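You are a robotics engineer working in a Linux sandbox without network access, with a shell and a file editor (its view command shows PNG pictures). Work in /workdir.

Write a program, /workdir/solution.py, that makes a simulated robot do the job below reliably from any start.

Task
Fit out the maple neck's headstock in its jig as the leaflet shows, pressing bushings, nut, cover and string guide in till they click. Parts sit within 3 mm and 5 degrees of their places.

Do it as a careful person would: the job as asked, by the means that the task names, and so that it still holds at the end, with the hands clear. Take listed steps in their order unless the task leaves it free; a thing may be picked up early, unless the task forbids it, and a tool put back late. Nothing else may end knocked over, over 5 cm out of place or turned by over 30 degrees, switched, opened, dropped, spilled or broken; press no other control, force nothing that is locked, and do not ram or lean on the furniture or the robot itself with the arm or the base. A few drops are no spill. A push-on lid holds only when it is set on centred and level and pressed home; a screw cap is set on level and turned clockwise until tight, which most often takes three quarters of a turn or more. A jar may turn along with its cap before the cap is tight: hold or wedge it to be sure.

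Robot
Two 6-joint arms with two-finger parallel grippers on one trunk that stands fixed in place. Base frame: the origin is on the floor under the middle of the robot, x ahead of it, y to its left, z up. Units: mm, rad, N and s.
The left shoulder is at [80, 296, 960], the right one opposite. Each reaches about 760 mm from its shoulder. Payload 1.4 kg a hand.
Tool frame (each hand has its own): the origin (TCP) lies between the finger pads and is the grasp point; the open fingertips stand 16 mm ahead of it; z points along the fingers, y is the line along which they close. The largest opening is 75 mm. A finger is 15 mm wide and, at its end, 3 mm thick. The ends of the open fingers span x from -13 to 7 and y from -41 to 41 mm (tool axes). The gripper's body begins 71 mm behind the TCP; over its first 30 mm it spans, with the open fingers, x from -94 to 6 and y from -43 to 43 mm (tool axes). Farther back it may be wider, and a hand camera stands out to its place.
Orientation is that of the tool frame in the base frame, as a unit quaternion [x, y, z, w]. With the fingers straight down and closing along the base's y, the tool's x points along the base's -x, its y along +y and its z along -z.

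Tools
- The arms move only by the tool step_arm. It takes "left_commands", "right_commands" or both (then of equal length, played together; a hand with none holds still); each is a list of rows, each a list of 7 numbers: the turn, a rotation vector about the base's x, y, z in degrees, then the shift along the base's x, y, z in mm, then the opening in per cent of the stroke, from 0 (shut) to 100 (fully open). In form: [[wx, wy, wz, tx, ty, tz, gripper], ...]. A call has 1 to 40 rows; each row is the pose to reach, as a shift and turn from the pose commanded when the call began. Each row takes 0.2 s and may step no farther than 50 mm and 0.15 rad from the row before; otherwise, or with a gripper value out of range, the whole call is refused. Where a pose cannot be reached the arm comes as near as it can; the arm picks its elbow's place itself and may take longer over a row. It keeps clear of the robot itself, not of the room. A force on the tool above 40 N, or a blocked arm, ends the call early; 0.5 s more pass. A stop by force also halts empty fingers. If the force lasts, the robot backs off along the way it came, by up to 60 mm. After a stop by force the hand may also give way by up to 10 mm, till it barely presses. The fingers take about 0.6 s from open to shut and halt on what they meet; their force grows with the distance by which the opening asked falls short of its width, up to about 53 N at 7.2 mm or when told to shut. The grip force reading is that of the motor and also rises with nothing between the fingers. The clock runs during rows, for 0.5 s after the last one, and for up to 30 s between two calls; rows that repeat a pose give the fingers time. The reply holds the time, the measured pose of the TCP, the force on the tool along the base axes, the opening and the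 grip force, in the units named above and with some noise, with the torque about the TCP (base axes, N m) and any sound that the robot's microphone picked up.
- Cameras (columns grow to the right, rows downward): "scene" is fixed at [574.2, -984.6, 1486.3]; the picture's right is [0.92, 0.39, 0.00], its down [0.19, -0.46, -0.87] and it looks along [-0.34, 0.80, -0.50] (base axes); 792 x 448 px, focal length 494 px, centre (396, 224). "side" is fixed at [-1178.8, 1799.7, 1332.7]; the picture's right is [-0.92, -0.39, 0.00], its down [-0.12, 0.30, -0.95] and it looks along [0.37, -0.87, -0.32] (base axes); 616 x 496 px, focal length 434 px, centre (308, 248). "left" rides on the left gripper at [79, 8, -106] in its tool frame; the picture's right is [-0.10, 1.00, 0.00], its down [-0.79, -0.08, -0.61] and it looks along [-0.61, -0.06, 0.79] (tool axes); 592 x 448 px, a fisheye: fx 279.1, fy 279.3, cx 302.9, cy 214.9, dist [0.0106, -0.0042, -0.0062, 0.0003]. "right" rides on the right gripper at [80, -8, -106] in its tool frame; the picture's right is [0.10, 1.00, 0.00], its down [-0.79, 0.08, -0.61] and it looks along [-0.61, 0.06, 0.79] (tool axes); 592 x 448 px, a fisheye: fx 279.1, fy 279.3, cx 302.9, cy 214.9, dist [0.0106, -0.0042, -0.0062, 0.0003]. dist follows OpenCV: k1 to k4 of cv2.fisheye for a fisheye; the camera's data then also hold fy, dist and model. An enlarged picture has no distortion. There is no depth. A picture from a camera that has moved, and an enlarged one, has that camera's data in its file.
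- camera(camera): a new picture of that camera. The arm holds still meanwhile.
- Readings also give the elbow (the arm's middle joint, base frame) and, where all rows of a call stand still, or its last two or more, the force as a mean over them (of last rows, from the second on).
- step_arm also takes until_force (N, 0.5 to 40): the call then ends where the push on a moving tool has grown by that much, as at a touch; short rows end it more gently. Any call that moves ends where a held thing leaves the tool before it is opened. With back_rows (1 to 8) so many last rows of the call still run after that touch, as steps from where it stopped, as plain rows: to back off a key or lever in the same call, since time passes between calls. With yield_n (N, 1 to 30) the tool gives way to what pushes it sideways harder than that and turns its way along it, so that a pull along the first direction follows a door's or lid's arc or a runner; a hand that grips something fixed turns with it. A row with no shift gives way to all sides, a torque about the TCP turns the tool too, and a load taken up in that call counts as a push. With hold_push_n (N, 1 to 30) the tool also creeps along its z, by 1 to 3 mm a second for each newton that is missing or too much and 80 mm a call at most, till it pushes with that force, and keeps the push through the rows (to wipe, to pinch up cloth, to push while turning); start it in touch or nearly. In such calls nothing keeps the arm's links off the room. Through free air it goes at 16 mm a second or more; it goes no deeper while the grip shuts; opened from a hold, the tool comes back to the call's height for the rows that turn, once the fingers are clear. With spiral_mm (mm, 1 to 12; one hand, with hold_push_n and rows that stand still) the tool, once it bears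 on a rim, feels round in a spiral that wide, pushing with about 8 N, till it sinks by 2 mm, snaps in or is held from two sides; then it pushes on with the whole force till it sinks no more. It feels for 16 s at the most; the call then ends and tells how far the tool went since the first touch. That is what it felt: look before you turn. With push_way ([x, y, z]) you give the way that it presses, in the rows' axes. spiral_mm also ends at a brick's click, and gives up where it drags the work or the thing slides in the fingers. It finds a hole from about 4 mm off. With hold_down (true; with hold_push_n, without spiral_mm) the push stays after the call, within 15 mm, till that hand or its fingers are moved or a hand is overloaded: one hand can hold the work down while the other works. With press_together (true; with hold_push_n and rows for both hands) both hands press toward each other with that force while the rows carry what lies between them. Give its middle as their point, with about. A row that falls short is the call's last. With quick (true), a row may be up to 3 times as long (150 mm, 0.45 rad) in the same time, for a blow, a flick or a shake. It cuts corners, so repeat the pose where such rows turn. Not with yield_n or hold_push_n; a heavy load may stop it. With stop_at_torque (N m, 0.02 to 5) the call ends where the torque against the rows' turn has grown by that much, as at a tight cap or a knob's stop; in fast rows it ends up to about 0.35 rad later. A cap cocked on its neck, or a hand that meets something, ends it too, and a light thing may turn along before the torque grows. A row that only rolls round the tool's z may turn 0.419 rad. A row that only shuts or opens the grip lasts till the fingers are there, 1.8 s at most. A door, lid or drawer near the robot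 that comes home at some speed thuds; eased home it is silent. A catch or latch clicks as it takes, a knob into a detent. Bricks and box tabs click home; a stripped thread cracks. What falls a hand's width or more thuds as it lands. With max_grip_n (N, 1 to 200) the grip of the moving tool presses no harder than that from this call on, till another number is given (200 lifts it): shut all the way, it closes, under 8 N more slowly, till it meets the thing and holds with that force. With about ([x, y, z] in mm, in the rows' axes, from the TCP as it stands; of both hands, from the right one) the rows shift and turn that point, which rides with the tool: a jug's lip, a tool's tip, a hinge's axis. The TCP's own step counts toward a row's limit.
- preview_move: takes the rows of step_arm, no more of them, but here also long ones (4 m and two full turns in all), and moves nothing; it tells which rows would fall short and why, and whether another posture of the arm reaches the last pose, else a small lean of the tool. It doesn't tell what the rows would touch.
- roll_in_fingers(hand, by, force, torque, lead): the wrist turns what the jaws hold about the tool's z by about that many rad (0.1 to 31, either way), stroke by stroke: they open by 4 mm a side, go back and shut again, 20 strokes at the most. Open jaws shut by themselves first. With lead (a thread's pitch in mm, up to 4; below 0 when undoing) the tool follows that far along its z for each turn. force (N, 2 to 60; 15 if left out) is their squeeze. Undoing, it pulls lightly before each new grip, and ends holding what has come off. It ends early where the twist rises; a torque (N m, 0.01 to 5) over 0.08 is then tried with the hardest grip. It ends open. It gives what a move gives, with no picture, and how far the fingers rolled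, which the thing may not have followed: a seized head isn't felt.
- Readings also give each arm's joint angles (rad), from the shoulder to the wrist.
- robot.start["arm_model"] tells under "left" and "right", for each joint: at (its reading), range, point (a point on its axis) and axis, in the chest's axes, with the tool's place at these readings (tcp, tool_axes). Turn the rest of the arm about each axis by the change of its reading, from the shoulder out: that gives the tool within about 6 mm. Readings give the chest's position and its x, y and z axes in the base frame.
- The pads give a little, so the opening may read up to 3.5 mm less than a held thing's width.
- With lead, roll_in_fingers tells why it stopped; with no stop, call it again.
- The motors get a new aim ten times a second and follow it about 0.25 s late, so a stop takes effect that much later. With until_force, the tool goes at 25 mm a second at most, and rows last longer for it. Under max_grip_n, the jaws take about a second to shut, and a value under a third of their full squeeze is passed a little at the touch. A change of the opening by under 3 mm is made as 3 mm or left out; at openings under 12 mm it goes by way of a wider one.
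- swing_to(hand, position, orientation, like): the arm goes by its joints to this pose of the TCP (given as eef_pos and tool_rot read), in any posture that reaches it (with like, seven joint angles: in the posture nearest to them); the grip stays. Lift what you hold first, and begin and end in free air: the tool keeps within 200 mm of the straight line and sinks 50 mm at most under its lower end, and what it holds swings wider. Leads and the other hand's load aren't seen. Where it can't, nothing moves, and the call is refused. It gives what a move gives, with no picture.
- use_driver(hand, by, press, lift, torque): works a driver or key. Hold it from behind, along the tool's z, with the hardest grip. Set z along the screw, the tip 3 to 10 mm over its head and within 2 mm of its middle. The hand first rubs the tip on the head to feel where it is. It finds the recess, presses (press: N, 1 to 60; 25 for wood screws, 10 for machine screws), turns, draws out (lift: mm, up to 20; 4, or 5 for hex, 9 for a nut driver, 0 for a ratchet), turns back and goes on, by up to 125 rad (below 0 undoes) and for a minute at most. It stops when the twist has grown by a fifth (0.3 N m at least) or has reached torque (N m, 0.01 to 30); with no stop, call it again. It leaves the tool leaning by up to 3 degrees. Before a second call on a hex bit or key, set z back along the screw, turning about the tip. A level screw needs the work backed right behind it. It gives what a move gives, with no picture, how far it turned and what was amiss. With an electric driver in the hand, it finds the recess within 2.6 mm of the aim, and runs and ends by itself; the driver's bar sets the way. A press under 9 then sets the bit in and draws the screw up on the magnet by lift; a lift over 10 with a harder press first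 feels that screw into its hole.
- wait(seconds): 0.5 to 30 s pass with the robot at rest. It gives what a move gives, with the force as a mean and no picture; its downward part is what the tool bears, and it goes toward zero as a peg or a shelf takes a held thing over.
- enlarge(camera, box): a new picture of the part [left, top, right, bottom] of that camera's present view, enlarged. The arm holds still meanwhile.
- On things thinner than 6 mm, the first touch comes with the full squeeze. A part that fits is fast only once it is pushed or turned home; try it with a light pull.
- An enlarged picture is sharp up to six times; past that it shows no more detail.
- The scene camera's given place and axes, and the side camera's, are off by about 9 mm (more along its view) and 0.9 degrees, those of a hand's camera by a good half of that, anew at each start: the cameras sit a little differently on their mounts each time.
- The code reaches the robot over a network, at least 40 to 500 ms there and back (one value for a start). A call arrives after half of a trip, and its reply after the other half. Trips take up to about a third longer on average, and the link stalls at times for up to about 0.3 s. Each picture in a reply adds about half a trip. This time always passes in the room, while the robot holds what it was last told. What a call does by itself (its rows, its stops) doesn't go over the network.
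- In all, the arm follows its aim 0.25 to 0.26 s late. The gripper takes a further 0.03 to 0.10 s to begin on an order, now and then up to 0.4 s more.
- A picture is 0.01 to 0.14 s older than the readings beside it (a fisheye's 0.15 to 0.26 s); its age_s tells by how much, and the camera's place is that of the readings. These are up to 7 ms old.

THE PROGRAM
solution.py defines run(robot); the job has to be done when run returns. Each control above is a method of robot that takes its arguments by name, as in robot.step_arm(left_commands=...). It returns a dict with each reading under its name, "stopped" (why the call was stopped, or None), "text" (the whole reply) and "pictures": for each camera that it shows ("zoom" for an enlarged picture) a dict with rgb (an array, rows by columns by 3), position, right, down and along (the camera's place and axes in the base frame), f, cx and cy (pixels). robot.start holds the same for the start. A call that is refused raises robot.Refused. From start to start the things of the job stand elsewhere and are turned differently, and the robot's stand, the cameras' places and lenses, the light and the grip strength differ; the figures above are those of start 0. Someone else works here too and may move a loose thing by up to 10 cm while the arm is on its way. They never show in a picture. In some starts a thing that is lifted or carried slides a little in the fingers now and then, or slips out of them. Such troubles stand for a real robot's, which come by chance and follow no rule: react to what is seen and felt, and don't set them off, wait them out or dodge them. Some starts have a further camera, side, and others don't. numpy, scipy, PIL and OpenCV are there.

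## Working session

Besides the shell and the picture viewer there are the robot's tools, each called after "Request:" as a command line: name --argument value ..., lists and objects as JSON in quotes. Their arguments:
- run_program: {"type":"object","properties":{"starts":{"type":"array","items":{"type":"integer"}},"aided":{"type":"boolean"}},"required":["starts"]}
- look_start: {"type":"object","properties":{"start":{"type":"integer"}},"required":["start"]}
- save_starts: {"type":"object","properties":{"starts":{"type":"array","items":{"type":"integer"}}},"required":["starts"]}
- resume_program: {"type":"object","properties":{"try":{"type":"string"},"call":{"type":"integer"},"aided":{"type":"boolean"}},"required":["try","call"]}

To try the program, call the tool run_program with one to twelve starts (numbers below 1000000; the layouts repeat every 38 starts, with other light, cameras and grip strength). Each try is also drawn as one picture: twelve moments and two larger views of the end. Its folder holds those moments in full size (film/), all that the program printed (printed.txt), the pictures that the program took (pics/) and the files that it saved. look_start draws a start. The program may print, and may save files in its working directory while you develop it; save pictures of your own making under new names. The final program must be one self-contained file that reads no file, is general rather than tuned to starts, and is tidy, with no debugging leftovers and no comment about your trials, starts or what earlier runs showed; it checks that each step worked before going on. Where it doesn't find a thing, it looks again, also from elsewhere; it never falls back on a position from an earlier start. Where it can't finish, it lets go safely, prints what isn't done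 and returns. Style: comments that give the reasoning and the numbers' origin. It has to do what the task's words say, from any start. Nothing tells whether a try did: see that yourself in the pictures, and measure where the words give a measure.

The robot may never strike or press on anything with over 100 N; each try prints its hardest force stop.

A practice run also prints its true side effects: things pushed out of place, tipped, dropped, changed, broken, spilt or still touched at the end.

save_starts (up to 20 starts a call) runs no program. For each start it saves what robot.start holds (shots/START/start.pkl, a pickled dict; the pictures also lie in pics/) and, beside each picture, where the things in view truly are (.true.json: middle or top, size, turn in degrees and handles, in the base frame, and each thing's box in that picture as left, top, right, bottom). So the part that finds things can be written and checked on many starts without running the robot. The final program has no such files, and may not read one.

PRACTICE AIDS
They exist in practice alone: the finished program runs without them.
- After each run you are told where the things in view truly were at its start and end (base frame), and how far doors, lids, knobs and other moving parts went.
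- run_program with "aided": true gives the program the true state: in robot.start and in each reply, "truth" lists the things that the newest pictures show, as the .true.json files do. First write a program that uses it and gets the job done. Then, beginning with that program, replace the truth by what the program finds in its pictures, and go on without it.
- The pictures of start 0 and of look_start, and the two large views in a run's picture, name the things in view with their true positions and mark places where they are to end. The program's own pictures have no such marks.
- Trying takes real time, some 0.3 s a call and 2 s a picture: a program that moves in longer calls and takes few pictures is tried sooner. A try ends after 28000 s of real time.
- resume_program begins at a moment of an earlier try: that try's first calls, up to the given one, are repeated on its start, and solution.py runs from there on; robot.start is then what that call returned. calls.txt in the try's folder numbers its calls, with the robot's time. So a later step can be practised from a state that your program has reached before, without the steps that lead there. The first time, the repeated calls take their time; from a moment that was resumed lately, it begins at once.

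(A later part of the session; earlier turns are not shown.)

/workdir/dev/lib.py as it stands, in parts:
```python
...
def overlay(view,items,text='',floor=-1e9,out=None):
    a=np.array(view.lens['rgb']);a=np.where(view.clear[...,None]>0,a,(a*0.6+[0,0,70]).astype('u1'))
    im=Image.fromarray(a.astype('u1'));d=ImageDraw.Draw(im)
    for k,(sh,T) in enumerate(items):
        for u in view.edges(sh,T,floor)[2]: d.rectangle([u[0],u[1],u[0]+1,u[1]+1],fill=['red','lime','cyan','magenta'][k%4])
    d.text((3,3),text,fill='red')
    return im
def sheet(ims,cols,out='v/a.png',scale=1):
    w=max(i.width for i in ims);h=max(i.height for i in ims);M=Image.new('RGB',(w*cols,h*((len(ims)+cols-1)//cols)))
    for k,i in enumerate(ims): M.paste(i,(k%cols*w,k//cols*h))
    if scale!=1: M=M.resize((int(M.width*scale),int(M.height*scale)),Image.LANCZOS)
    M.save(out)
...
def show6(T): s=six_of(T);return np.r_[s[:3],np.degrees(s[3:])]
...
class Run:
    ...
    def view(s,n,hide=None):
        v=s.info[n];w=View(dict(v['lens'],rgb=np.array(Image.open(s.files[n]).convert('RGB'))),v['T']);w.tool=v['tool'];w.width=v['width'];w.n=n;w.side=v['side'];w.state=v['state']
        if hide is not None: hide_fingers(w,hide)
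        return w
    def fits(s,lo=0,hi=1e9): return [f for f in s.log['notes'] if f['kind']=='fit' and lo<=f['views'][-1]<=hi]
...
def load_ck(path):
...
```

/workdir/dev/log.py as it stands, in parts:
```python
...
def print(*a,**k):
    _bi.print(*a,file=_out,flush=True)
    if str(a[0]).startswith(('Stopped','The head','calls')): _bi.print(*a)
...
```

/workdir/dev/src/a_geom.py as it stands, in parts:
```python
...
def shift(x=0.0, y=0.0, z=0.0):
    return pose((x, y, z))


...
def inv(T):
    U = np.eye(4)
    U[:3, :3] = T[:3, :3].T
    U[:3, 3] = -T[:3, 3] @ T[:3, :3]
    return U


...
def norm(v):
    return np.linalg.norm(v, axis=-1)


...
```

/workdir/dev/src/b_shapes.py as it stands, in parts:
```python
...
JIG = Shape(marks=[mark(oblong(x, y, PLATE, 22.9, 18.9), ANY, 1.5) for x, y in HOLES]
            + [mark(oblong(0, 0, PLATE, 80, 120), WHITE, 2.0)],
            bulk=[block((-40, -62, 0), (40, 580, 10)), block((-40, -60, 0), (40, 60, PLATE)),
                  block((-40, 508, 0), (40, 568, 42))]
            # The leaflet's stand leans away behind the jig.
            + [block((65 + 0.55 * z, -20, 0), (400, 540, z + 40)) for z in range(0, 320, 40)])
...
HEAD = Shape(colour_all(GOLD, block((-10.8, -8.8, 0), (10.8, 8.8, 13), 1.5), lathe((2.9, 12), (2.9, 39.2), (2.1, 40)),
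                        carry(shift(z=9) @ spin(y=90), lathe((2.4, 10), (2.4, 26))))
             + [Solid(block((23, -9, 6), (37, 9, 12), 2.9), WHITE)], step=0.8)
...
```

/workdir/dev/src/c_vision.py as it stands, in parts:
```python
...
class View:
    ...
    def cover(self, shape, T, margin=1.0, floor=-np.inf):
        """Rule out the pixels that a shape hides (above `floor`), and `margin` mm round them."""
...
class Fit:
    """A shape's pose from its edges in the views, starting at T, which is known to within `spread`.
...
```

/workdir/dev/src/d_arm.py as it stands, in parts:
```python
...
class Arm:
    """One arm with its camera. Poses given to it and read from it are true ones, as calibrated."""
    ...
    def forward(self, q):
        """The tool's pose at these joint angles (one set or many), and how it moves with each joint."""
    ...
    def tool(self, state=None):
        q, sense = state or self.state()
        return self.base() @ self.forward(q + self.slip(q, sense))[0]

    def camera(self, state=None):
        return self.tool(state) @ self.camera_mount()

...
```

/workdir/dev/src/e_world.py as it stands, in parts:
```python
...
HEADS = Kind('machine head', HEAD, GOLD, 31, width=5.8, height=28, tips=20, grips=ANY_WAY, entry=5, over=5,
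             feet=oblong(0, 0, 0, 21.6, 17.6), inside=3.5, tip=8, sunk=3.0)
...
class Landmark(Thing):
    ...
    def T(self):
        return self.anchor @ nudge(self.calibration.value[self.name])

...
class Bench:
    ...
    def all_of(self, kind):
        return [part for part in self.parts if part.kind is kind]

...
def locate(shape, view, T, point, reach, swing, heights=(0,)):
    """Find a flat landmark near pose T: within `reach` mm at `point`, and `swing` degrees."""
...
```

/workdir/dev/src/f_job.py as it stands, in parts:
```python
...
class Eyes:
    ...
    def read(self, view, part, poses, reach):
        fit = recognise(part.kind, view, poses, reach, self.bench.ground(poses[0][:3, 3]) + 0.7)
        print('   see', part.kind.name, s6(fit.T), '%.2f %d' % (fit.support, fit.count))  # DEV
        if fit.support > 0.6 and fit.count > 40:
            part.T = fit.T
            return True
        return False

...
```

```bash
cd /workdir; python3 - <<'E'
exec(open('dev/lib.py').read())
import collections
rows=[]
for d in sorted(glob.glob('runs/03[56]_*')):
    L=pickle.load(open(d+'/log.pkl','rb'));N=[n for n in L['notes'] if n['kind']=='run']
    for a,b in zip(N,N[1:]):
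        if a['who'][1]=='land' and a['who'][2]=='enter' and b['who'][1]=='push':
            sense0=np.sign(a['aims'][-1]-a['aims'][-4])
            lag0=a['aims'][-1]-a['q'];lag1=b['aims'][-1]-b['q']
            dq=b['q']-a['q'];daim=b['aims'][-1]-a['aims'][-1]
            rows.append((a['q'][2],(b['tool']-a['tool'])[:3,3],lag0,lag1,dq,daim,d))
rows.sort(key=lambda r:r[0])
np.set_printoptions(precision=0,linewidth=200)
print(len(rows))
for r in rows[:40:1]+rows[40::6]:
    print('%.2f'%r[0],np.array2string(r[1],precision=1),'lag0',r[2][:5]*1e3,'lag1',r[3][:5]*1e3,'dq',r[4][:5]*1e3,r[6][-8:])
X=np.array([[r[0],*r[1]] for r in rows])
for lo,hi in ((0,.55),(.55,.7),(.7,.9),(.9,1.2),(1.2,3)):
    m=(X[:,0]>lo)&(X[:,0]<=hi);print(lo,hi,m.sum(),np.round(X[m,1:].mean(0),1).tolist(),np.round(X[m,1:].std(0),1).tolist())
E
```

```text
124
0.35 [-1.6 -0.2 -4.2] lag0 [  -4.   65. -118.   60.   -8.] lag1 [-4. -9. -5.  0. -6.] dq [ -0. -16.  45. -24.  -0.] 6_start3
0.67 [-0.5 -0.1 -4.9] lag0 [  5. -28.  20. -19.   9.] lag1 [ 3. 27.  3.  2.  1.] dq [  1.   2.  19. -19.   6.] 6_start3
0.69 [-0.6  0.2 -3.3] lag0 [  7. -26.  15. -15.  13.] lag1 [  3.  -4. -11.   3.   5.] dq [  1. -10.  33. -26.   1.] 6_start1
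0.78 [ 0.1  0.3 -1.6] lag0 [  3. -23.   4.  -9.   9.] lag1 [ 2. 24. 15. -7.  2.] dq [ 2.  5.  1. -4.  5.] 6_start3
0.80 [-0.1  0.3 -4.5] lag0 [  4. -17. -10.   1.   8.] lag1 [ 2. 26.  2.  3.  6.] dq [  3.   2.  18. -19.   7.] 6_start4
0.81 [-0.6 -0.2 -5.4] lag0 [  7. -36.  22. -24.  10.] lag1 [  2.  21.   9. -10.   7.] dq [  2.   8.  10. -12.   7.] 6_start4
0.81 [-2.5  0.5 -3.7] lag0 [  5. -25.   9. -10.  11.] lag1 [ 3. 32. -5. -0.  6.] dq [  2.  -3.  23. -14.  -1.] 6_start4
0.84 [-0.7  0.5 -6.3] lag0 [  4. -29.   6.  -9.   5.] lag1 [ 2. 27. -6.  4.  9.] dq [  2.   2.  25. -26.   4.] 6_start4
0.85 [-1.3 -0.5 -5.6] lag0 [  7. -30.  25. -27.  12.] lag1 [ 3. 22. 10. -8.  3.] dq [ 1.  9.  8. -8.  4.] 6_start6
0.86 [-0.9  0.3 -4. ] lag0 [  3. -28.  18. -21.   9.] lag1 [  3.  22.  15. -14.   6.] dq [ 1.  7.  5. -6.  1.] 6_start1
0.92 [-0.2  0.  -1.1] lag0 [  4. -27.  11. -14.   6.] lag1 [ 4. 30.  5. -5.  7.] dq [ 1. -1. 10. -9.  2.] 6_start3
0.93 [-1.4  0.2 -3.7] lag0 [  5.  17. -11.   3.   9.] lag1 [ 3. 23. 12. -8.  7.] dq [ 1.  5.  4. -1.  3.] 6_start3
0.93 [ 0.3  0.4 -1.4] lag0 [  6. -21.   3. -10.  12.] lag1 [ 3. 32.  3.  5.  4.] dq [  1.  -1.  14. -16.   3.] 6_start3
0.97 [ 0.   0.1 -1.1] lag0 [  6. -19.  -3.  -6.  12.] lag1 [ 3. 27. 11. -7.  4.] dq [ 2.  2.  4. -5.  5.] 6_start3
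0.97 [-1.8  0.4 -4.2] lag0 [  3. -27.  15. -18.   7.] lag1 [  4.  24.  10. -11.   8.] dq [ 0.  5.  7. -4. -1.] 6_start2
0.98 [ 0.6  0.1 -2.6] lag0 [ 6. 11.  0.  2.  8.] lag1 [ 4. 25.  9. -1. 10.] dq [  1.   2.   7. -11.   3.] 6_start4
0.98 [ 0.7  0.2 -1.9] lag0 [ 7. 13.  2. -0. 10.] lag1 [ 3. 27. 15. -4.  6.] dq [ 1.  3.  2. -8.  4.] 6_start3
0.98 [-1.3 -0.3 -2.9] lag0 [  5. -21.   2.  -7.  16.] lag1 [ 4. 28.  2. -2. -1.] dq [ 1.  2. 11. -9. -2.] 6_start0
0.99 [-1.4 -0.6 -4.7] lag0 [  6. -24.   7. -11.   7.] lag1 [ 4. 26.  3. -8.  6.] dq [  0.   5.  15. -13.   1.] 6_start4
0.99 [-0.5  0.4 -2.9] lag0 [  4. -27.  14. -21.   5.] lag1 [  3.  25.  13. -11.   4.] dq [ 1.  6.  4. -5.  3.] 6_start3
1.00 [-1.8 -0.7 -4.2] lag0 [  5. -24.  10. -12.  13.] lag1 [ 5. 29.  1. -3.  6.] dq [ -0.   1.  15. -12.   1.] 6_start2
1.00 [ 1.3 -0.4 -3.6] lag0 [  4. -29.  18. -16.   8.] lag1 [ 5. 23. 10. -4.  5.] dq [ -0.   5.   6. -15.   2.] 6_start7
1.01 [-0.9 -0.  -1.7] lag0 [  3. -27.  14. -18.   8.] lag1 [ 3. 29.  9. -7.  5.] dq [ 1.  2.  6. -4.  2.] 6_start6
1.01 [ 2.5  0.6 -1. ] lag0 [  5. -22.   4.  -7.  11.] lag1 [ 1. 29.  5. 11. -4.] dq [  4.   1.  10. -22.  11.] 6_start6
1.02 [ 1.5  0.4 -0.6] lag0 [  5. -20.  -0.  -3.   6.] lag1 [  4.  22.  24. -11.   7.] dq [-0.  8. -8.  0. -0.] 6_start6
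1.02 [-1.6 -0.4 -2.4] lag0 [  7. -23.   4.  -9.  14.] lag1 [  4.  24.  14. -12.   8.] dq [ 0.  6.  0.  4. -1.] 6_start0
1.02 [-0.5 -0.1 -4.4] lag0 [  2.  15. -13.   9.   5.] lag1 [ 3. 26.  6.  4.  4.] dq [  1.   4.  12. -14.   6.] 6_start3
1.03 [-1.7  0.4 -3.3] lag0 [  5. -15. -13.   4.  10.] lag1 [ 3. 28. -1. -6.  7.] dq [  2.   1.  16. -12.   1.] 6_start1
1.03 [-0.  -0.3 -0.8] lag0 [  5. -21.   0.  -3.   9.] lag1 [ 4. 27. 14. -9.  5.] dq [ 1.  3.  2. -2.  4.] 6_start6
1.03 [-0.4 -0.3 -2.1] lag0 [  6. -27.   6. -14.   8.] lag1 [ 5. 25.  8.  2.  8.] dq [-1.  2.  5. -5. -0.] 6_start2
1.04 [ 1.6  0.4 -0.2] lag0 [ 5. 15. -2.  8.  8.] lag1 [ 3. 25. 18. -2.  6.] dq [ 1.  3. -3. -4.  4.] 6_start3
1.05 [-0.5  0.  -4.1] lag0 [  2. -32.  21. -23.   2.] lag1 [ 4. 27.  5. -1.  7.] dq [  1.   3.  12. -14.   3.] 6_start7
1.05 [-0.3 -0.1 -2. ] lag0 [  5. -25.   9. -15.   6.] lag1 [ 4. 30.  4. -1.  7.] dq [  1.   0.  11. -12.   3.] 6_start3
1.06 [-0.6 -0.6 -2. ] lag0 [  5. -20.   3. -12.   7.] lag1 [ 5. 30.  7. -1.  5.] dq [-0.  2.  9. -8.  2.] 6_start3
1.07 [ 1.   0.  -1.9] lag0 [  5.  17. -10.  13.   5.] lag1 [ 4. 26. 14.  0.  8.] dq [ 0.  4.  3. -9.  1.] 6_start3
1.08 [-0.7 -0.4 -2. ] lag0 [  5. -22.  -1.  -3.  10.] lag1 [ 3. 31. -4.  4.  3.] dq [  1.  -2.  17. -17.   4.] 6_start4
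1.08 [2.3 0.2 0.1] lag0 [  6.  20. -19.  14.   7.] lag1 [ 3. 28. 15.  4.  6.] dq [  1.   2.   1. -12.   4.] 6_start3
1.08 [-0.4 -0.5 -2.6] lag0 [  7. -23.   5. -11.  14.] lag1 [ 5. 27.  4.  2.  4.] dq [ -0.   3.  10. -11.  -1.] 6_start0
1.08 [ 2.   0.  -3.2] lag0 [ 6. 13.  0. -4.  7.] lag1 [ 1. 15. 22. -4. -5.] dq [ 3. 12. -8. -6.  9.] 6_start6
1.08 [-1.1  1.3 -3.3] lag0 [  6. -29.  14. -15.   8.] lag1 [  1.  19.  15. -16.   5.] dq [ 3.  8. -1.  1.  2.] 6_start7
1.09 [-1.6 -0.  -4.3] lag0 [  3. -29.  18. -24.   4.] lag1 [ 3. 28. -1.  3.  6.] dq [  1.   2.  16. -16.   4.] 6_start3
1.10 [-0.8 -0.  -2.1] lag0 [ 6.  8. -1.  5.  7.] lag1 [  3.  22.  15. -11.   5.] dq [ 1.  5. -2.  2.  4.] 6_start7
1.11 [-0.  -0.1 -0.9] lag0 [  5. -30.  15. -17.   8.] lag1 [ 3. 31.  1.  5.  4.] dq [  1.  -2.  12. -12.   5.] 6_start6
1.13 [-1.7  0.3 -4.8] lag0 [  5. -17.  -3.  -3.  10.] lag1 [ 3. 27.  2.  1.  4.] dq [  2.   3.  14. -12.   3.] 6_start2
1.15 [-1.6 -0.2 -2.8] lag0 [  6. -21.  -2.  -6.   6.] lag1 [ 4. 28.  3. -2.  9.] dq [-0.  0. 11. -7.  0.] 6_start7
1.18 [-0.1  0.3 -1.3] lag0 [  6. -33.   5. -13.   9.] lag1 [ 2. 26.  7.  2.  3.] dq [ 2.  3.  5. -7.  6.] 6_start4
1.19 [ 0.1  0.3 -2.8] lag0 [  3.  21. -21.  14.   1.] lag1 [ 4. 23. 13. -5. 10.] dq [ 0.  5.  2. -6.  1.] 6_start3
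1.21 [-1.3 -0.7 -2.4] lag0 [  6. -30.   7. -16.   6.] lag1 [ 5. 27.  7. -5.  9.] dq [-1.  4.  7. -4.  1.] 6_start4
1.23 [ 1.8  0.2 -0.8] lag0 [  2.  16. -11.   8.   4.] lag1 [ 3. 21. 21. -0.  3.] dq [ 1.  7. -7. -2.  4.] 6_start3
1.25 [-0.3  0.4 -1.6] lag0 [  4. -25.   9. -17.   7.] lag1 [ 2. 29.  6.  6.  2.] dq [ 2.  2.  7. -9.  7.] 6_start3
1.30 [-0.8  0.9 -3.5] lag0 [  4.  17. -19.  16.   8.] lag1 [ 3. 21.  8. -5.  6.] dq [ 1.  5.  5. -6. -1.] 6_start1
1.35 [ 0.6  0.2 -3.8] lag0 [  6. -28.  12. -17.  15.] lag1 [ 4. 24.  2. -1.  7.] dq [  0.   4.  11. -19.   1.] 6_start8
1.52 [ 0.5 -0.2 -2.6] lag0 [  4.  16. -12.  10.   8.] lag1 [  4.  20.  14. -14.   9.] dq [ 0.  8. -2. -3.  2.] 6_start8
1.73 [ 1.1 -0.3 -2. ] lag0 [  6.  13. -12.  11.  12.] lag1 [ 4. 18. 17. -8. 13.] dq [ 0.  8. -5. -2.  1.] 6_start8
0 0.55 1 [-1.6, -0.2, -4.2] [0.0, 0.0, 0.0]
0.55 0.7 2 [-0.6, 0.1, -4.1] [0.1, 0.2, 0.8]
0.7 0.9 7 [-0.8, 0.2, -4.5] [0.8, 0.3, 1.4]
0.9 1.2 68 [-0.5, 0.0, -2.9] [1.2, 0.5, 1.6]
1.2 3 46 [0.1, 0.1, -3.2] [1.1, 0.5, 1.6]
```

```bash
cd /workdir; grep -n -E "line|seated|MISHAP|checkpoint|scan" runs/036_start3/dev.txt | cut -c1-120 | sed -n '1,110p'; python3 - <<'E'
exec(open('dev/lib.py').read())
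ims=[]
for d in sorted(glob.glob('runs/036_*')):
    r=Run(d)
    for f in r.fits():
        if f['shape']=='JIG' and f['support']<0.75 and f['a'] and tuple(f['a'][0])==(2, 2, 0.5, 0.003, 0.003, 0.005): print(d,f['views'],f['support'],f['count'])
E
```

```text
35:scan right [ 515.8  -210.64  740.  ] 21
42:== checkpoint 1 call 78
55:   line [-0.3  -0.71  0.11 -0.06  0.03 -0.05] 0.97 207
56:   seated machine head [-0.24 -0.36  0.   -0.05 -0.17 -0.02] 0.95 172
69:   line [-0.5  -0.4   0.03 -0.    0.07 -0.02] 0.97 215
70:   seated machine head [-0.18 -0.31  0.02  0.   -0.13  0.  ] 0.97 172
83:   line [ 0.99 -0.28  1.51 -0.13  0.05 -0.08] 0.40 192
84:   seated machine head [ 1.8  -0.49  0.32 -0.11 -0.29 -0.75] 0.33 165
85:MISHAP the machine head is not home
86:scan right [ 637.45 -286.53  740.  ] 13
99:scan right [ 636.7  -309.55  740.  ] 14
144:MISHAP the right arm cannot reach [ 637. -288.  800.]
159:   line [-0.34 -0.66 -0.13 -0.1  -0.01 -0.1 ] 0.98 213
160:   seated machine head [-0.14 -0.39  0.11 -0.01 -0.12  0.14] 0.87 197
173:   line [-0.06  0.22  0.27 -0.02  0.1   0.02] 0.97 149
174:   seated machine head [ 0.18 -0.29  0.07  0.16 -0.64 -0.06] 0.99 177
187:   line [0.26 0.15 0.12 0.09 0.03 0.03] 0.98 147
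188:   seated machine head [ 0.01 -0.43 -0.32  0.15 -0.14  0.26] 0.99 185
201:   line [ 0.69 -0.18  0.47  0.05  0.02  0.11] 1.00 97
202:   seated machine head [ 0.17 -0.5  -0.25 -0.01 -0.04 -0.41] 0.98 200
203:   line [ 1.77  0.76  1.45  0.    0.07 -0.02] 0.65 200
204:   line [1.48 0.37 0.54 0.01 0.04 0.07] 1.00 158
205:   seated machine head [-0.18 -0.14 -0.13  0.09 -0.03  0.09] 0.60 387
206:   seated machine head [-0.01 -0.36  0.03  0.13 -0.17  0.05] 0.63 263
207:   seated machine head [-0.09 -0.22 -0.25  0.19 -0.49 -0.35] 0.58 329
208:   seated machine head [-0.06 -0.22 -0.14 -0.02 -0.24 -0.06] 0.65 329
209:   seated machine head [ 0.33 -0.31 -0.11  0.23 -0.61 -0.03] 0.55 362
210:   seated machine head [-0.1  -0.26 -0.26  1.08 -0.45  0.07] 0.58 342
211:scan right [ 616.14 -249.72  740.  ] 13
226:   line [-0.78 -0.06  0.24 -0.03  0.07  0.03] 0.99 100
227:   seated machine head [ 0.09 -0.26 -0.01 -0.05 -0.65  0.07] 0.99 199
228:   line [1.2  0.67 1.01 0.02 0.11 0.05] 0.63 198
229:   line [ 1.28  0.27  0.55  0.02 -0.02 -0.  ] 1.00 156
230:   seated machine head [-0.18 -0.09 -0.21  0.2  -0.26  0.11] 0.60 386
231:   seated machine head [-0.12 -0.33  0.07  0.17 -0.18  0.05] 0.52 331
232:   seated machine head [-0.18 -0.26 -0.22  0.28 -0.53 -0.27] 0.56 333
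233:   seated machine head [-0.13 -0.22 -0.11  0.06 -0.22 -0.06] 0.55 382
234:   seated machine head [ 0.06 -0.23 -0.05  0.26 -0.71  0.14] 0.56 370
235:   seated machine head [-0.09 -0.22 -0.27  1.06 -0.49  0.04] 0.61 351
236:scan right [ 616.14 -249.72  740.  ] 11
251:   line [ 0.1  -0.82  0.05 -0.07 -0.1  -0.05] 0.97 160
252:   seated machine head [ 0.22 -0.34  0.23 -0.04 -0.03  0.06] 0.87 200
253:   line [-0.15  0.23  0.96 -0.01  0.05 -0.1 ] 0.63 158
254:   line [1.32 0.18 0.33 0.02 0.06 0.07] 0.99 156
255:   seated machine head [-0.2  -0.12 -0.15  0.07 -0.11  0.09] 0.60 393
256:   seated machine head [ 0.23 -0.29  0.1   0.15 -0.12  0.09] 0.65 261
257:   seated machine head [-0.1  -0.27 -0.26 -0.05 -0.29 -0.11] 0.58 359
258:   seated machine head [-0.16 -0.22 -0.11  0.1  -0.17 -0.05] 0.63 308
259:   seated machine head [ 0.05 -0.21 -0.11  0.4  -0.89  0.09] 0.57 354
260:   seated machine head [-0.14 -0.26 -0.34  1.12 -0.52  0.07] 0.59 345
261:== checkpoint 2 call 341
292:MISHAP the right arm cannot reach [ 617. -131.  822.]
300:   line [-0.76  0.28  0.93 -0.08  0.06  0.02] 0.57 169
301:   line [1.72 0.11 0.77 0.01 0.02 0.09] 0.96 173
302:   seated machine head [-0.11 -0.17  0.01  0.07  0.03  0.1 ] 0.61 393
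303:   seated machine head [ 0.25 -0.26  0.16  0.2  -0.21 -0.06] 0.55 357
304:   seated machine head [-0.19 -0.27 -0.19 -0.03 -0.35 -0.29] 0.62 366
305:   seated machine head [-0.1  -0.2  -0.11 -0.04 -0.18 -0.1 ] 0.57 381
306:   seated machine head [-0.18 -0.19 -0.03  0.35 -0.78  0.04] 0.61 338
307:   seated machine head [-0.33 -0.23 -0.3   1.13 -0.6  -0.02] 0.58 344
308:scan right [ 615.84 -250.12  740.  ] 8
338:   line [ 1.22 -0.4   0.05 -0.02 -0.04 -0.02] 0.99 109
339:   seated machine head [ 0.12 -0.41  0.18 -0.06 -0.12 -0.04] 0.90 196
340:   line [-0.44  0.01  0.57 -0.03  0.06 -0.08] 0.56 180
341:   line [ 1.53  0.23  0.99  0.01 -0.04  0.  ] 1.00 153
342:   seated machine head [-0.16 -0.14 -0.2   0.2  -0.25  0.19] 0.60 383
343:   seated machine head [ 0.2  -0.36  0.04  0.14 -0.18 -0.05] 0.51 336
344:   seated machine head [-0.16 -0.22 -0.28  0.31 -0.55 -0.28] 0.59 328
345:   seated machine head [-0.09 -0.21 -0.15  0.06 -0.28 -0.11] 0.55 384
346:   seated machine head [-0.24 -0.18 -0.06  0.17 -0.55  0.07] 0.58 367
347:   seated machine head [-0.42 -0.28 -0.27  0.67 -0.33  0.03] 0.56 353
348:scan right [ 615.84 -250.12  740.  ] 13
379:   line [-0.83 -0.91 -0.01 -0.09  0.05  0.06] 0.99 152
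380:   seated machine head [-0.38 -0.37  0.03 -0.17 -0.08  0.16] 0.89 197
381:   line [-0.88  0.31  0.89 -0.01  0.08  0.01] 0.55 183
382:   line [ 1.69  0.44  0.7   0.09  0.02 -0.01] 1.00 153
383:   seated machine head [-0.18 -0.15 -0.13  0.05 -0.1   0.14] 0.59 387
384:   seated machine head [-0.43 -0.31  0.03  0.09 -0.15  0.25] 0.62 276
385:   seated machine head [-0.05 -0.41 -0.13 -0.94  0.12 -0.38] 0.57 332
386:   seated machine head [-0.11 -0.23 -0.17  0.07 -0.27 -0.07] 0.59 352
387:   seated machine head [-0.22 -0.16 -0.1   0.3  -0.79  0.06] 0.58 362
388:   seated machine head [-0.41 -0.24 -0.35  1.06 -0.63  0.06] 0.61 348
392:MISHAP the neck is not at the right hand
400:   line [-0.88  0.35  1.15 -0.16  0.03 -0.08] 0.51 190
401:   line [1.39 0.16 0.68 0.14 0.19 0.15] 0.99 158
402:   seated machine head [ 0.1  -0.1   0.29  0.93 -0.57  0.28] 0.53 386
403:   seated machine head [-0.84 -0.14  0.45  0.02 -0.24  0.06] 0.48 356
404:   seated machine head [-0.3  -0.29 -0.18 -0.04 -0.37 -0.11] 0.58 373
405:   seated machine head [-0.41 -0.18  0.12 -0.07 -0.27 -0.09] 0.55 383
406:   seated machine head [ 0.05 -0.34  0.32  0.66 -1.05 -0.06] 0.52 360
407:   seated machine head [-0.18 -0.42 -0.05 -0.29  0.07 -0.4 ] 0.52 349
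408:scan right [ 615.73 -250.19  740.  ] 13
433:   line [-0.09 -0.43  0.13 -0.07 -0.1  -0.01] 1.00 128
434:   seated machine head [ 0.07  0.37  0.12  0.1  -0.01  0.01] 0.92 194
437:MISHAP the machine head is no longer where it was
438:scan right [ 587.38 -212.68  740.  ] 12
461:   line [ 0.71  0.18  0.05 -0.03  0.06  0.04] 0.99 73
462:   seated machine head [-0.2  -0.02 -0.19  0.04 -0.36  0.73] 0.97 187
484:   line [ 0.12  0.82  0.07 -0.05  0.01 -0.01] 0.24 91
485:   seated machine head [-0.69  0.11  0.11 -0.68 -0.21 -0.09] 0.32 207
486:MISHAP the machine head is not home
487:scan right [ 592.57 -251.16  740.  ] 11
502:   line [ 0.88 -0.04  0.14 -0.05  0.01  0.03] 0.99 74
503:   seated machine head [-0.09 -0.18  0.05  0.11 -0.56  0.39] 1.00 201
542:   line [-0.51 -0.26  0.14 -0.09  0.04 -0.05] 0.96 82
543:   seated machine head [ 0.22  0.23  0.02  0.04 -0.56  0.02] 0.99 199
544:   line [-0.02  0.36  1.3  -0.05  0.01 -0.03] 0.60 172
545:   line [ 1.92 -0.15  0.75 -0.07  0.01 -0.03] 1.00 164
546:   seated machine head [-0.2   0.11 -0.2   0.7  -0.43  0.76] 0.54 349
547:   seated machine head [-0.26 -0.19 -0.03  0.01  0.02  0.34] 0.62 383
runs/036_start1 [193] 0.695364238410596 151
runs/036_start3 [130] 0.4010416666666667 192
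runs/036_start3 [280] 0.65 200
runs/036_start3 [309] 0.6313131313131313 198
runs/036_start3 [339] 0.6329113924050633 158
runs/036_start3 [416] 0.5739644970414202 169
runs/036_start3 [459] 0.5611111111111111 180
runs/036_start3 [506] 0.5519125683060109 183
runs/036_start3 [533] 0.5105263157894737 190
runs/036_start3 [630] 0.24175824175824176 91
runs/036_start3 [704] 0.6046511627906976 172
runs/036_start3 [748] 0.5867346938775511 196
runs/036_start3 [750] 0.3942307692307692 208
runs/036_start3 [862] 0.6 130
runs/036_start3 [1024] 0.6030150753768844 199
runs/036_start6 [157] 0.4472049689440994 161
```

```bash
cd /workdir; python3 - <<'E'
exec(open('dev/lib.py').read())
ims=[]
for d,ns in (('runs/036_start3',(130,280,282,630)),('runs/036_start6',(157,)),('runs/036_start1',(193,))):
    r=Run(d)
    for n in ns:
        fs=r.fits(n,n);f=[f for f in fs if f['shape']=='JIG'][0]
        ims.append(overlay(r.view(n,1.5),[(JIG,f['T'])],'%s %d %.2f'%(d,n,f['support'])))
sheet(ims,3,scale=.8)
E
```

```text
(no output)
```

View /workdir/v/a.png

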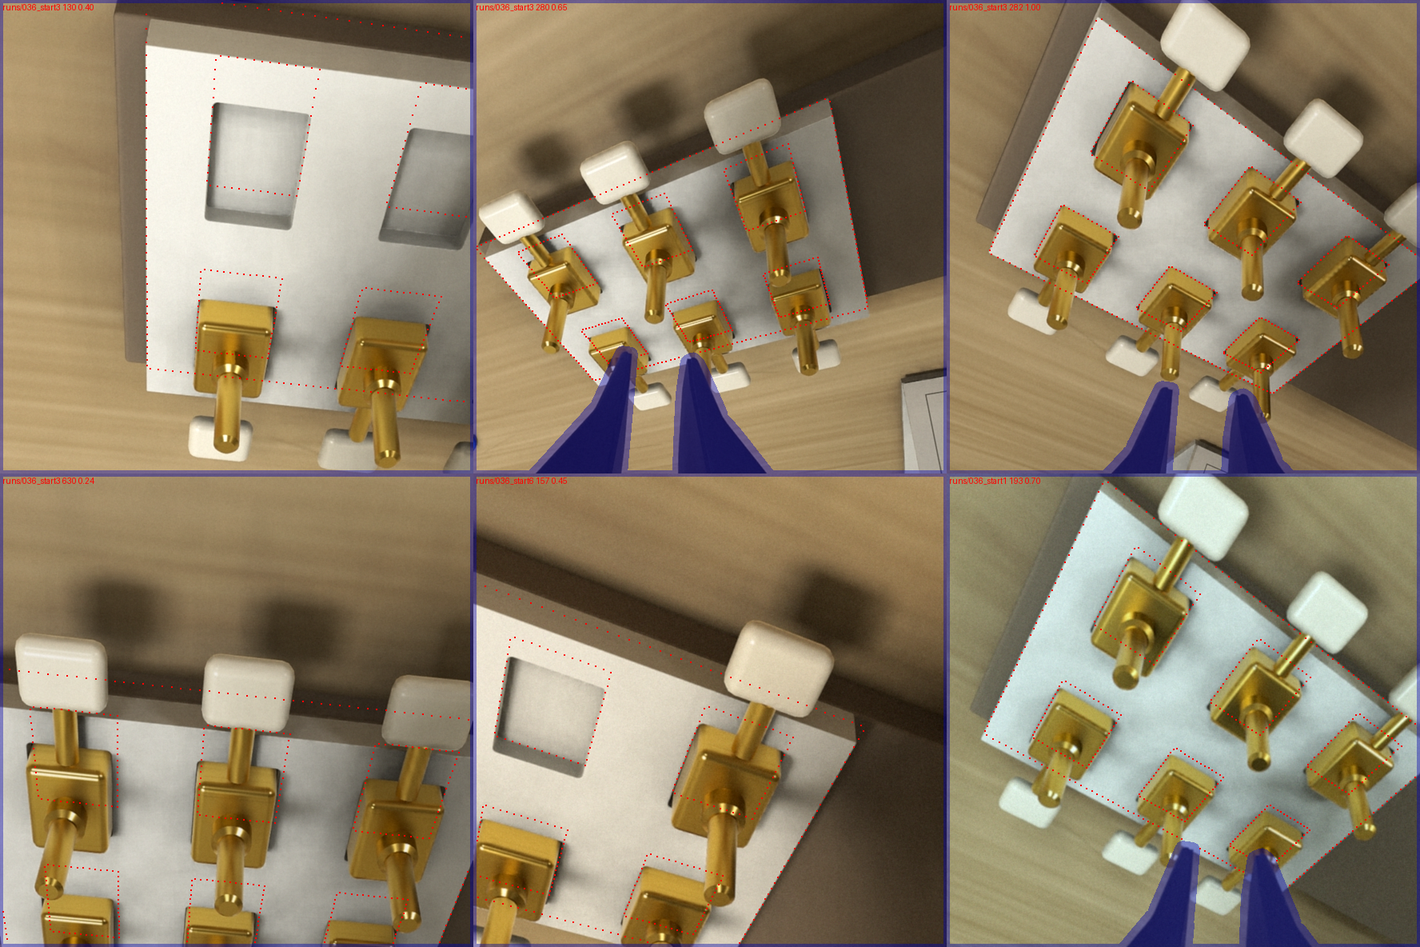

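```bash
cd /workdir; python3 - <<'E'
exec(open('dev/lib.py').read())
for d,ns in (('runs/036_start3',(130,280,282,630)),('runs/036_start6',(157,)),('runs/036_start1',(193,))):
    r=Run(d);job=load_ck(d+'/ck_1.pkl');a=job.right
    e=[]
    for n,v in r.info.items():
        if v['side']!='right': continue
        P=(a.forward(v['state'][0])[0]@a.mount)[:3,3];dv=np.array(v['lens']['position'])-P;e.append(norm(dv))
        if n in ns:
            run=[x for x in r.log['notes'] if x['kind']=='run' and x['n']<n][-1]
            print(d,n,dv,v['lens'].get('age_s'),'q',v['state'][0],'sense',v['state'][1],'lag',(run['aims'][-1]-run['q'])*1e3,run['who'],run['n'])
    print(np.percentile(e,[50,90,100]))
E
```

```text
runs/036_start3 130 [ 0.17  0.03 -0.61] 0.198 q [0.02 1.29 0.3  1.09 1.57 0.01] sense [ 1.    1.   -1.    1.   -0.75 -0.92] lag [  2.15  27.15 -71.39  37.47  -2.9   -4.76] ['run', 'move', 'let_go'] 129
runs/036_start3 280 [ 0.03  0.58 -0.22] 0.188 q [0.11 1.29 0.36 1.21 1.78 0.61] sense [ 1.   -1.    1.   -1.    0.92  0.94] lag [  4.79 -25.05  21.6  -18.     4.68   5.17] ['run', 'travel', 'go'] 279
runs/036_start3 282 [ 0.71 -0.51 -0.32] 0.204 q [ 0.06  1.15  0.57  1.07  1.41 -0.43] sense [ 1.   -1.   -1.   -0.54 -0.92 -0.96] lag [  9.56 -14.09  -9.81  -1.83  -4.74  -5.68] ['run', 'travel', 'go'] 281
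runs/036_start3 630 [ 0.12 -0.3  -0.11] 0.203 q [0.09 1.24 0.37 1.23 1.6  0.08] sense [ 1.    1.   -1.    1.    0.65  0.66] lag [   2.33   50.83 -147.69   74.22    2.33    2.4 ] ['run', 'move', 'let_go'] 629
[0.58 1.22 9.43]
runs/036_start6 157 [-0.96  1.11  0.26] 0.239 q [ 0.23  1.3   0.32  1.19  1.52 -0.08] sense [-1.    1.   -0.27  0.93 -0.97 -0.67] lag [-2.05 11.75 -0.82  4.91 -6.53 -2.45] ['run', 'move', 'let_go'] 156
[1.1  2.86 3.45]
runs/036_start1 193 [-0.45 -0.55 -0.16] 0.201 q [ 0.02  1.15  0.63  1.19  1.48 -0.52] sense [ 1.    0.96 -1.    1.   -1.   -0.98] lag [  2.2    5.88 -48.56  18.58  -9.37  -6.93] ['run', 'travel', 'go'] 192
[0.99 2.47 2.93]
```

```bash
cd /workdir; python3 - <<'E'
exec(open('dev/lib.py').read())
for d,ns in (('runs/036_start3',(130,280,282,630)),('runs/036_start6',(157,)),('runs/036_start1',(193,))):
    r=Run(d);job=load_ck(d+'/ck_2.pkl');a=job.right
    for n in ns:
        f=[f for f in r.fits(n,n) if f['shape']=='JIG'][0];v=r.view(n,1.5)
        for p in job.bench.all_of(HEADS):
            if n in (280,282,630,193): v.cover(HEAD,p.T,1.0,762)
        g=locate(JIG,v,f['T0'],f['T0'][:3,3]+(0,0,22),12,1.5)
        print(d,n,show6(inv(f['T0'])@f['T']),show6(inv(f['T0']@shift(z=22))@g.T@shift(z=22)),g.support)
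    print(a.calibration.value['right'][:18].reshape(3,6)*1e3)
    print(a.calibration.value['right'][18:])
E
```

```text
runs/036_start3 130 [ 0.99 -0.28  1.51 -0.13  0.05 -0.08] [ 7.95 -0.26  2.53 -0.03  0.13 -0.02] 0.825
runs/036_start3 280 [ 1.77  0.76  1.45  0.    0.07 -0.02] [ 6.65  0.8   1.57  0.01  0.12 -0.01] 0.8311688311688312
runs/036_start3 282 [1.48 0.37 0.54 0.01 0.04 0.07] [ 0.93 -0.37  1.45  0.17  0.21  0.18] 0.9137931034482759
runs/036_start3 630 [ 0.12  0.82  0.07 -0.05  0.01 -0.01] [ 6.22 -0.45  4.12 -0.65  0.02 -0.34] 0.7920792079207921
[[ 7.02 13.42  3.49 31.    1.25  4.31]
 [ 0.    1.73 -0.86  5.65  4.26  0.  ]
 [-2.79 -0.91 -0.55  0.15 -1.21 -0.19]]
[-0.46 -1.52 -2.74 -0.   -0.02  0.   -0.5   2.01 -5.47 -0.    0.   -0.  ]
runs/036_start6 157 [-1.11  0.4   0.52  0.09  0.01  0.01] [ 2.76  0.34  0.62  0.06  0.04 -0.01] 0.7759197324414716
[[ 4.09 14.26  0.06  9.14 24.76 36.2 ]
 [ 0.    1.14  1.12  4.65  4.43  0.  ]
 [-2.8  -1.01 -0.39 -0.52 -1.45 -0.76]]
[-0.26 -0.66 -1.44 -0.   -0.02  0.    7.24  0.4  -3.75 -0.    0.    0.  ]
runs/036_start1 193 [-0.09  0.08  0.8   0.07 -0.01 -0.03] [ 2.18 -0.06  1.25  0.01 -0.02 -0.03] 1.0
[[ 6.36 12.85  0.68 38.35  7.33 18.17]
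 [ 0.    1.31 -0.2   3.77  4.38 -0.  ]
 [-2.79 -0.83 -0.36 -0.07 -1.87 -0.7 ]]
[-0.22 -0.51 -3.07  0.   -0.02  0.    0.37 -4.28 -4.8  -0.   -0.   -0.  ]
```

```bash
cd /workdir; python3 - <<'E'
exec(open('dev/lib.py').read())
np.set_printoptions(precision=3)
for d in ('runs/036_start3',):
    r=Run(d);job=load_ck(d+'/ck_2.pkl');a=job.right;k=0
    for n,v in r.info.items():
        fs=[f for f in r.fits(n,n) if f['shape']=='JIG']
        if not fs or v['side']!='right' or n>345: continue
        f=fs[-1];c=[c[2] for c in r.log['calls'][:n] if 'right_joint angles' in c[2]][-1]
        co=np.array(c['right_joint angles'])[Arm.JOINTS]
        print(n,co,'fine-coarse',(v['state'][0]-co)[1:4],'pos',np.round(a.forward(co)[0][:3,3]-c['right_eef_pos'],1),'err',np.round(show6(inv(job.bench.jig.T)@f['T'])[:3],1),'%.2f'%f['support'])
E
```

```text
22 [0.087 1.11  0.393 1.339 1.581 0.079] fine-coarse [-0.011  0.022 -0.012] pos [ 0.2 -0.2 -0.2] err [ 3.9 -1.8  0.6] 0.99
24 [0.213 0.901 1.096 0.684 2.04  0.817] fine-coarse [-0.002  0.002 -0.001] pos [ 0.  -0.3 -0.6] err [-0.6 -2.5 -1.2] 0.98
26 [ 0.012  0.906  1.079  0.7    1.241 -0.618] fine-coarse [ 0.    -0.002  0.001] pos [-0.2  0.2 -0.5] err [ 1.  -1.9 -0.2] 0.96
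28 [0.098 0.942 1.117 0.524 1.62  0.091] fine-coarse [ 0.001 -0.001  0.002] pos [0.1 0.6 0.1] err [-0.3  1.3 -0.1] 0.96
30 [0.087 1.173 0.581 1.009 1.588 0.077] fine-coarse [ 0. -0.  0.] pos [0.1 0.  0. ] err [ 1.3 -2.5  0.5] 0.97
86 [ 0.141  1.079  0.904  0.609  1.496 -0.115] fine-coarse [-0.  0. -0.] pos [-0.1  0.2 -0.1] err [ 0.3 -0.2 -0.1] 0.97
96 [ 0.14   1.014  0.911  0.634  1.511 -0.106] fine-coarse [0.001 0.    0.   ] pos [0.1 0.2 0.4] err [-0.3 -0.7  0.1] 0.97
104 [ 0.066  1.052  0.948  0.595  1.463 -0.176] fine-coarse [ 0.002 -0.004  0.002] pos [-0.3 -0.2 -0.1] err [ 0.1  0.1 -0.2] 0.96
113 [ 0.066  0.998  0.941  0.625  1.47  -0.171] fine-coarse [ 0.002 -0.004  0.003] pos [-0.1 -0.7  0.1] err [-0.5 -0.4  0. ] 0.97
121 [0.019 1.183 0.714 0.785 1.569 0.007] fine-coarse [ 0.002 -0.003  0.002] pos [0.1 0.1 0.6] err [ 0.5 -0.2 -0.4] 0.97
130 [0.021 1.276 0.319 1.08  1.571 0.007] fine-coarse [ 0.011 -0.021  0.012] pos [ 0.2 -0.3  0.6] err [ 1.  -0.3  1.5] 0.40
158 [0.019 1.178 0.691 0.803 1.567 0.005] fine-coarse [ 0. -0. -0.] pos [-0.2 -0.1 -0.1] err [ 0.9 -0.1  0.1] 0.99
166 [0.033 1.056 0.937 0.618 1.609 0.037] fine-coarse [-0.     0.    -0.001] pos [-0.1 -0.6 -0.1] err [-0.  -0.1 -0.1] 0.97
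174 [0.021 1.155 0.757 0.763 1.581 0.009] fine-coarse [-0.001  0.002 -0.   ] pos [0.2 0.5 0. ] err [-0.2 -0.2 -0. ] 0.98
182 [0.017 1.129 0.805 0.733 1.564 0.   ] fine-coarse [-0.    -0.001  0.002] pos [ 0.   0.1 -0.5] err [0.  0.4 0.6] 0.98
190 [ 0.019  1.333  0.379  1.035  1.58  -0.002] fine-coarse [ 0.001 -0.004  0.001] pos [-0.5 -0.2 -0.7] err [-0.4 -0.1  1.5] 0.55
216 [0.021 1.169 0.724 0.798 1.581 0.016] fine-coarse [ 0.003 -0.006  0.004] pos [-0.1 -0.1  0. ] err [ 0.4 -0.2  0.3] 0.96
225 [0.019 1.025 0.878 0.696 1.59  0.042] fine-coarse [-0.001  0.001  0.   ] pos [ 0.1 -0.6 -0.2] err [-0.3 -0.7 -0.1] 0.98
233 [0.168 1.059 0.894 0.813 1.627 0.159] fine-coarse [ 0.002 -0.002  0.002] pos [-0.   0.3  0.2] err [ 0.1 -0.1  0. ] 0.99
242 [0.161 1.056 0.77  0.937 1.613 0.131] fine-coarse [ 0.002 -0.004  0.002] pos [-0.2 -0.1  0. ] err [-0.1  0.2  0.3] 0.97
251 [ 0.038  1.073  0.864  0.932  1.199 -0.977] fine-coarse [-0.     0.001 -0.   ] pos [0.  0.1 0. ] err [ 0.6 -0.2 -0.1] 0.98
260 [ 0.033  1.072  0.744  1.056  1.203 -0.979] fine-coarse [ 0.002 -0.003  0.002] pos [ 0.1 -0.6  0.1] err [0.3 0.1 0.1] 0.98
269 [-0.035  1.098  0.838  0.97   1.178 -1.052] fine-coarse [ 0.001 -0.005  0.003] pos [-0.3  0.2 -0.8] err [ 0.3 -0.   0.4] 0.94
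278 [-0.04   1.094  0.674  1.121  1.175 -1.065] fine-coarse [ 0.003 -0.005  0.003] pos [-0.2  0.3  0.3] err [ 0.7 -0.2  0.5] 1.00
280 [0.113 1.281 0.368 1.208 1.775 0.613] fine-coarse [ 0.005 -0.012  0.007] pos [-0.1 -0.4 -0.3] err [1.8 0.8 1.5] 0.65
282 [ 0.063  1.152  0.571  1.063  1.41  -0.431] fine-coarse [ 0.002 -0.002  0.002] pos [0.1 0.5 0.3] err [1.5 0.4 0.5] 1.00
296 [0.021 1.016 0.972 0.771 1.569 0.01 ] fine-coarse [ 0.001 -0.001  0.003] pos [ 0.4 -0.2  0.1] err [-0.2  0.  -0.1] 1.00
307 [0.019 0.977 0.911 0.869 1.59  0.023] fine-coarse [ 0.001 -0.     0.   ] pos [ 0.1 -0.1  0.3] err [-0.8 -0.1  0.2] 0.99
309 [0.115 1.246 0.389 1.187 1.775 0.614] fine-coarse [ 0.002 -0.003  0.001] pos [-0.3  0.1 -0. ] err [1.2 0.7 1. ] 0.63
311 [ 0.065  1.152  0.571  1.063  1.412 -0.435] fine-coarse [-0.003  0.006 -0.004] pos [ 0.1 -0.  -0. ] err [1.3 0.3 0.6] 1.00
327 [0.019 1.189 0.679 0.812 1.576 0.014] fine-coarse [-0.001  0.001 -0.002] pos [-0.5 -0.6 -0.6] err [ 0.6 -0.1  0.5] 0.97
337 [0.021 1.079 0.735 0.819 1.581 0.023] fine-coarse [ 0.    -0.001 -0.   ] pos [-0.2 -0.4 -0.1] err [ 0.1 -0.8  0.1] 0.97
339 [0.115 1.262 0.414 1.194 1.775 0.613] fine-coarse [ 0.001 -0.001 -0.   ] pos [-0.1 -0.3  0.4] err [-0.1  0.2  1. ] 0.63
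341 [ 0.065  1.147  0.565  1.065  1.412 -0.429] fine-coarse [ 0.004 -0.008  0.004] pos [-0.4  0.5 -0.1] err [1.3 0.2 0.3] 0.99
```

```bash
cd /workdir; python3 - <<'E'
exec(open('dev/lib.py').read())
for d in sorted(glob.glob('runs/036_*')):
    r=Run(d);job=load_ck(d+'/ck_2.pkl');a=job.right;k=0
    for n,v in r.info.items():
        fs=[f for f in r.fits(n,n) if f['shape']=='JIG']
        if not fs or v['side']!='right' or v['state'][0][2]>0.66 or k>9: continue
        k+=1;w=r.view(n,1.5);w.T=a.camera(w.state);J=job.bench.jig.T
        g=locate(JIG,w,J,J[:3,3]+(0,0,22),12,1.5);g=Fit(JIG,[w],g.T,(3,3,3,.02,.02,.02),1.5)
        e=g.T@inv(J);p=w.tool[:3,3]
        print(d[-6:],n,v['state'][0],v['state'][1],'err',show6(inv(J@shift(z=22))@g.T@shift(z=22)),'%.2f'%g.support)
E
```

```text
start0 204 [0.31 1.16 0.58 1.   1.84 0.6 ] [ 1.    1.   -0.83 -0.27 -1.   -0.99] err [ 1.3   0.28 -0.08 -0.02  0.02 -0.02] 0.70
start0 231 [0.31 1.16 0.58 0.99 1.83 0.6 ] [ 1.    1.   -0.26  0.15 -0.99 -0.93] err [ 1.45  0.18  0.12 -0.06 -0.03 -0.1 ] 0.69
start0 271 [0.31 1.13 0.63 0.98 1.83 0.6 ] [ 1.    0.11 -1.    1.   -0.99 -0.96] err [ 1.47 -0.15  0.7   0.06 -0.12 -0.03] 0.67
start0 310 [0.31 1.16 0.6  1.   1.84 0.6 ] [ 1.    1.   -0.44 -0.63 -1.   -0.69] err [ 1.5   0.04  0.36 -0.   -0.01 -0.09] 0.68
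start1 30 [-0.01  1.2   0.5   1.22  1.57 -0.03] [ 1.    0.99  0.38  0.95  0.96 -0.69] err [ 1.67  0.42 -1.2   0.03  0.38  0.04] 0.95
start1 150 [0.04 1.15 0.59 1.28 1.58 0.3 ] [-1.    1.    0.99  0.99 -0.99 -0.74] err [ 1.72 -0.31  0.04  0.14  0.2   0.04] 0.85
start1 191 [-0.03  1.14  0.6   1.23  1.68  0.65] [ 1.    1.   -0.98  1.    0.99  0.9 ] err [ 1.64 -0.01  0.22  0.14  0.17 -0.02] 0.67
start1 193 [ 0.02  1.15  0.63  1.19  1.48 -0.52] [ 1.    0.96 -1.    1.   -1.   -0.98] err [ 2.26 -0.    1.13 -0.01  0.08 -0.03] 0.70
start2 231 [0.04 1.16 0.63 0.89 1.71 0.29] [ 1.   -1.    0.6   0.68  0.98 -0.9 ] err [ 0.85 -0.24  0.75 -0.03  0.01 -0.08] 0.85
start2 265 [0.09 1.2  0.54 1.13 1.67 0.35] [-1.    0.23 -0.54  0.93 -0.99 -0.76] err [ 1.07 -0.01  0.4  -0.02  0.08  0.01] 0.71
start2 298 [0.01 1.24 0.45 1.17 1.55 0.  ] [-1.   -1.    1.   -0.99 -0.64 -0.64] err [ 1.68 -0.3   0.29 -0.02 -0.03 -0.12] 0.75
start2 300 [0.13 1.12 0.66 1.04 1.82 0.66] [ 1.   -0.18 -1.    1.    1.    0.99] err [ 0.72  0.31  0.41  0.03 -0.09 -0.02] 0.64
start2 347 [0.13 1.15 0.61 1.08 1.82 0.65] [ 1.    1.   -1.   -0.03 -0.78 -0.94] err [ 0.49 -0.1  -0.05  0.02  0.1   0.06] 0.66
start3 22 [0.09 1.1  0.41 1.33 1.58 0.08] [ 1.    0.99  0.95  0.78 -0.89 -0.02] err [ 3.53  0.9   1.3  -0.03  0.09  0.11] 0.99
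start3 30 [0.09 1.17 0.58 1.01 1.59 0.08] [ 1.    1.   -1.    1.   -0.78 -0.82] err [ 0.63  0.16  0.21 -0.05  0.05 -0.02] 0.97
start3 130 [0.02 1.29 0.3  1.09 1.57 0.01] [ 1.    1.   -1.    1.   -0.75 -0.92] err [ 7.95 -0.27  2.53 -0.03  0.13 -0.03] 0.83
start3 190 [ 0.02  1.33  0.37  1.04  1.58 -0.  ] [ 1.    1.   -1.    1.    0.62 -0.59] err [ 7.04 -0.06  1.76 -0.01 -0.03  0.04] 0.78
start3 280 [0.11 1.29 0.36 1.21 1.78 0.61] [ 1.   -1.    1.   -1.    0.92  0.94] err [6.64 0.8  1.6  0.03 0.12 0.  ] 0.71
start3 282 [ 0.06  1.15  0.57  1.07  1.41 -0.43] [ 1.   -1.   -1.   -0.54 -0.92 -0.96] err [1.53 0.37 0.49 0.04 0.04 0.08] 0.68
start3 309 [0.11 1.25 0.39 1.19 1.77 0.61] [ 1.    1.   -0.99  1.    0.99  0.92] err [5.55 0.71 1.2  0.05 0.18 0.07] 0.70
start3 311 [ 0.07  1.15  0.58  1.06  1.41 -0.43] [ 1.   -1.   -1.    0.9  -0.97 -0.86] err [ 1.37  0.3   0.4   0.07 -0.02  0.02] 0.69
start3 339 [0.12 1.26 0.41 1.19 1.78 0.61] [ 1.   -0.57 -1.    0.78  0.93  0.91] err [ 4.76  0.28  1.18  0.02  0.08 -0.05] 0.72
start3 341 [ 0.06  1.15  0.56  1.07  1.41 -0.43] [ 1.   -1.    0.59 -0.96 -0.95 -0.99] err [1.46 0.22 0.14 0.06 0.09 0.1 ] 0.69
start4 22 [0.19 1.01 0.59 1.34 1.58 0.2 ] [ 1.    1.   -1.    1.   -0.9  -0.95] err [ 0.21  0.17  0.24 -0.01  0.04 -0.06] 0.99
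start4 161 [0.26 1.12 0.66 1.17 1.55 0.01] [-1.    1.   -0.99  0.98 -0.98 -0.95] err [ 0.32 -0.21 -0.2  -0.1   0.16 -0.06] 0.80
start6 157 [ 0.23  1.3   0.32  1.19  1.52 -0.08] [-1.    1.   -0.27  0.93 -0.97 -0.67] err [ 2.76  0.34  0.62  0.07  0.04 -0.01] 0.77
start6 194 [ 0.25  1.21  0.59  1.    1.55 -0.05] [ 1.   -1.    0.81 -0.98 -0.98  0.6 ] err [ 0.16 -0.35  0.66 -0.27  0.01 -0.31] 0.73
start6 227 [ 0.24  1.14  0.6   1.02  1.53 -0.05] [ 1.    1.   -0.12  1.   -0.96  0.99] err [ 0.59 -0.63  0.02 -0.02  0.03 -0.1 ] 0.75
start6 267 [0.22 1.15 0.61 1.03 1.83 0.67] [ 1.   -0.98  1.   -1.   -1.   -0.99] err [ 0.38 -0.51 -0.51 -0.05  0.12 -0.06] 0.65
start6 294 [0.23 1.14 0.62 1.02 1.84 0.67] [ 1.    0.99  0.98 -0.91 -1.   -0.99] err [ 2.05 -2.19 -1.95  0.15 -1.28  0.13] 0.50
start6 351 [0.23 1.12 0.65 1.01 1.83 0.67] [ 1.    1.   -1.    1.   -0.99 -1.  ] err [ 1.47 -2.06 -1.38  0.3  -0.78  0.19] 0.50
start6 378 [0.22 1.12 0.66 1.   1.83 0.66] [ 1.    1.   -1.    1.   -0.99 -0.88] err [ 1.02 -1.81 -1.02  0.37 -0.65  0.3 ] 0.49
start7 30 [0.08 1.14 0.63 1.15 1.59 0.11] [ 1.    0.72  1.   -1.   -0.98 -0.49] err [ 0.48  0.09  0.12 -0.02  0.13 -0.01] 0.96
start7 117 [0.1  1.21 0.54 1.17 1.78 0.66] [ 1.   -1.    1.    0.44  0.83  0.88] err [ 1.71 -0.35  0.25 -0.05  0.02  0.02] 0.80
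start7 174 [ 0.09  1.17  0.6   1.28  1.52 -0.14] [-1.    0.99 -1.    1.   -0.58 -0.85] err [ 1.49  0.35  0.39 -0.08  0.17 -0.11] 0.78
start7 191 [ 0.02  1.12  0.66  1.27  1.47 -0.48] [-1.   -1.   -0.59  0.2  -0.94 -0.98] err [ 0.91  0.2   0.29  0.03  0.2  -0.02] 0.74
start7 193 [0.09 1.18 0.53 1.28 1.76 0.83] [ 1.   -1.    1.   -1.    0.95  0.73] err [ 1.17  0.22  0.14 -0.02  0.32 -0.02] 0.65
```

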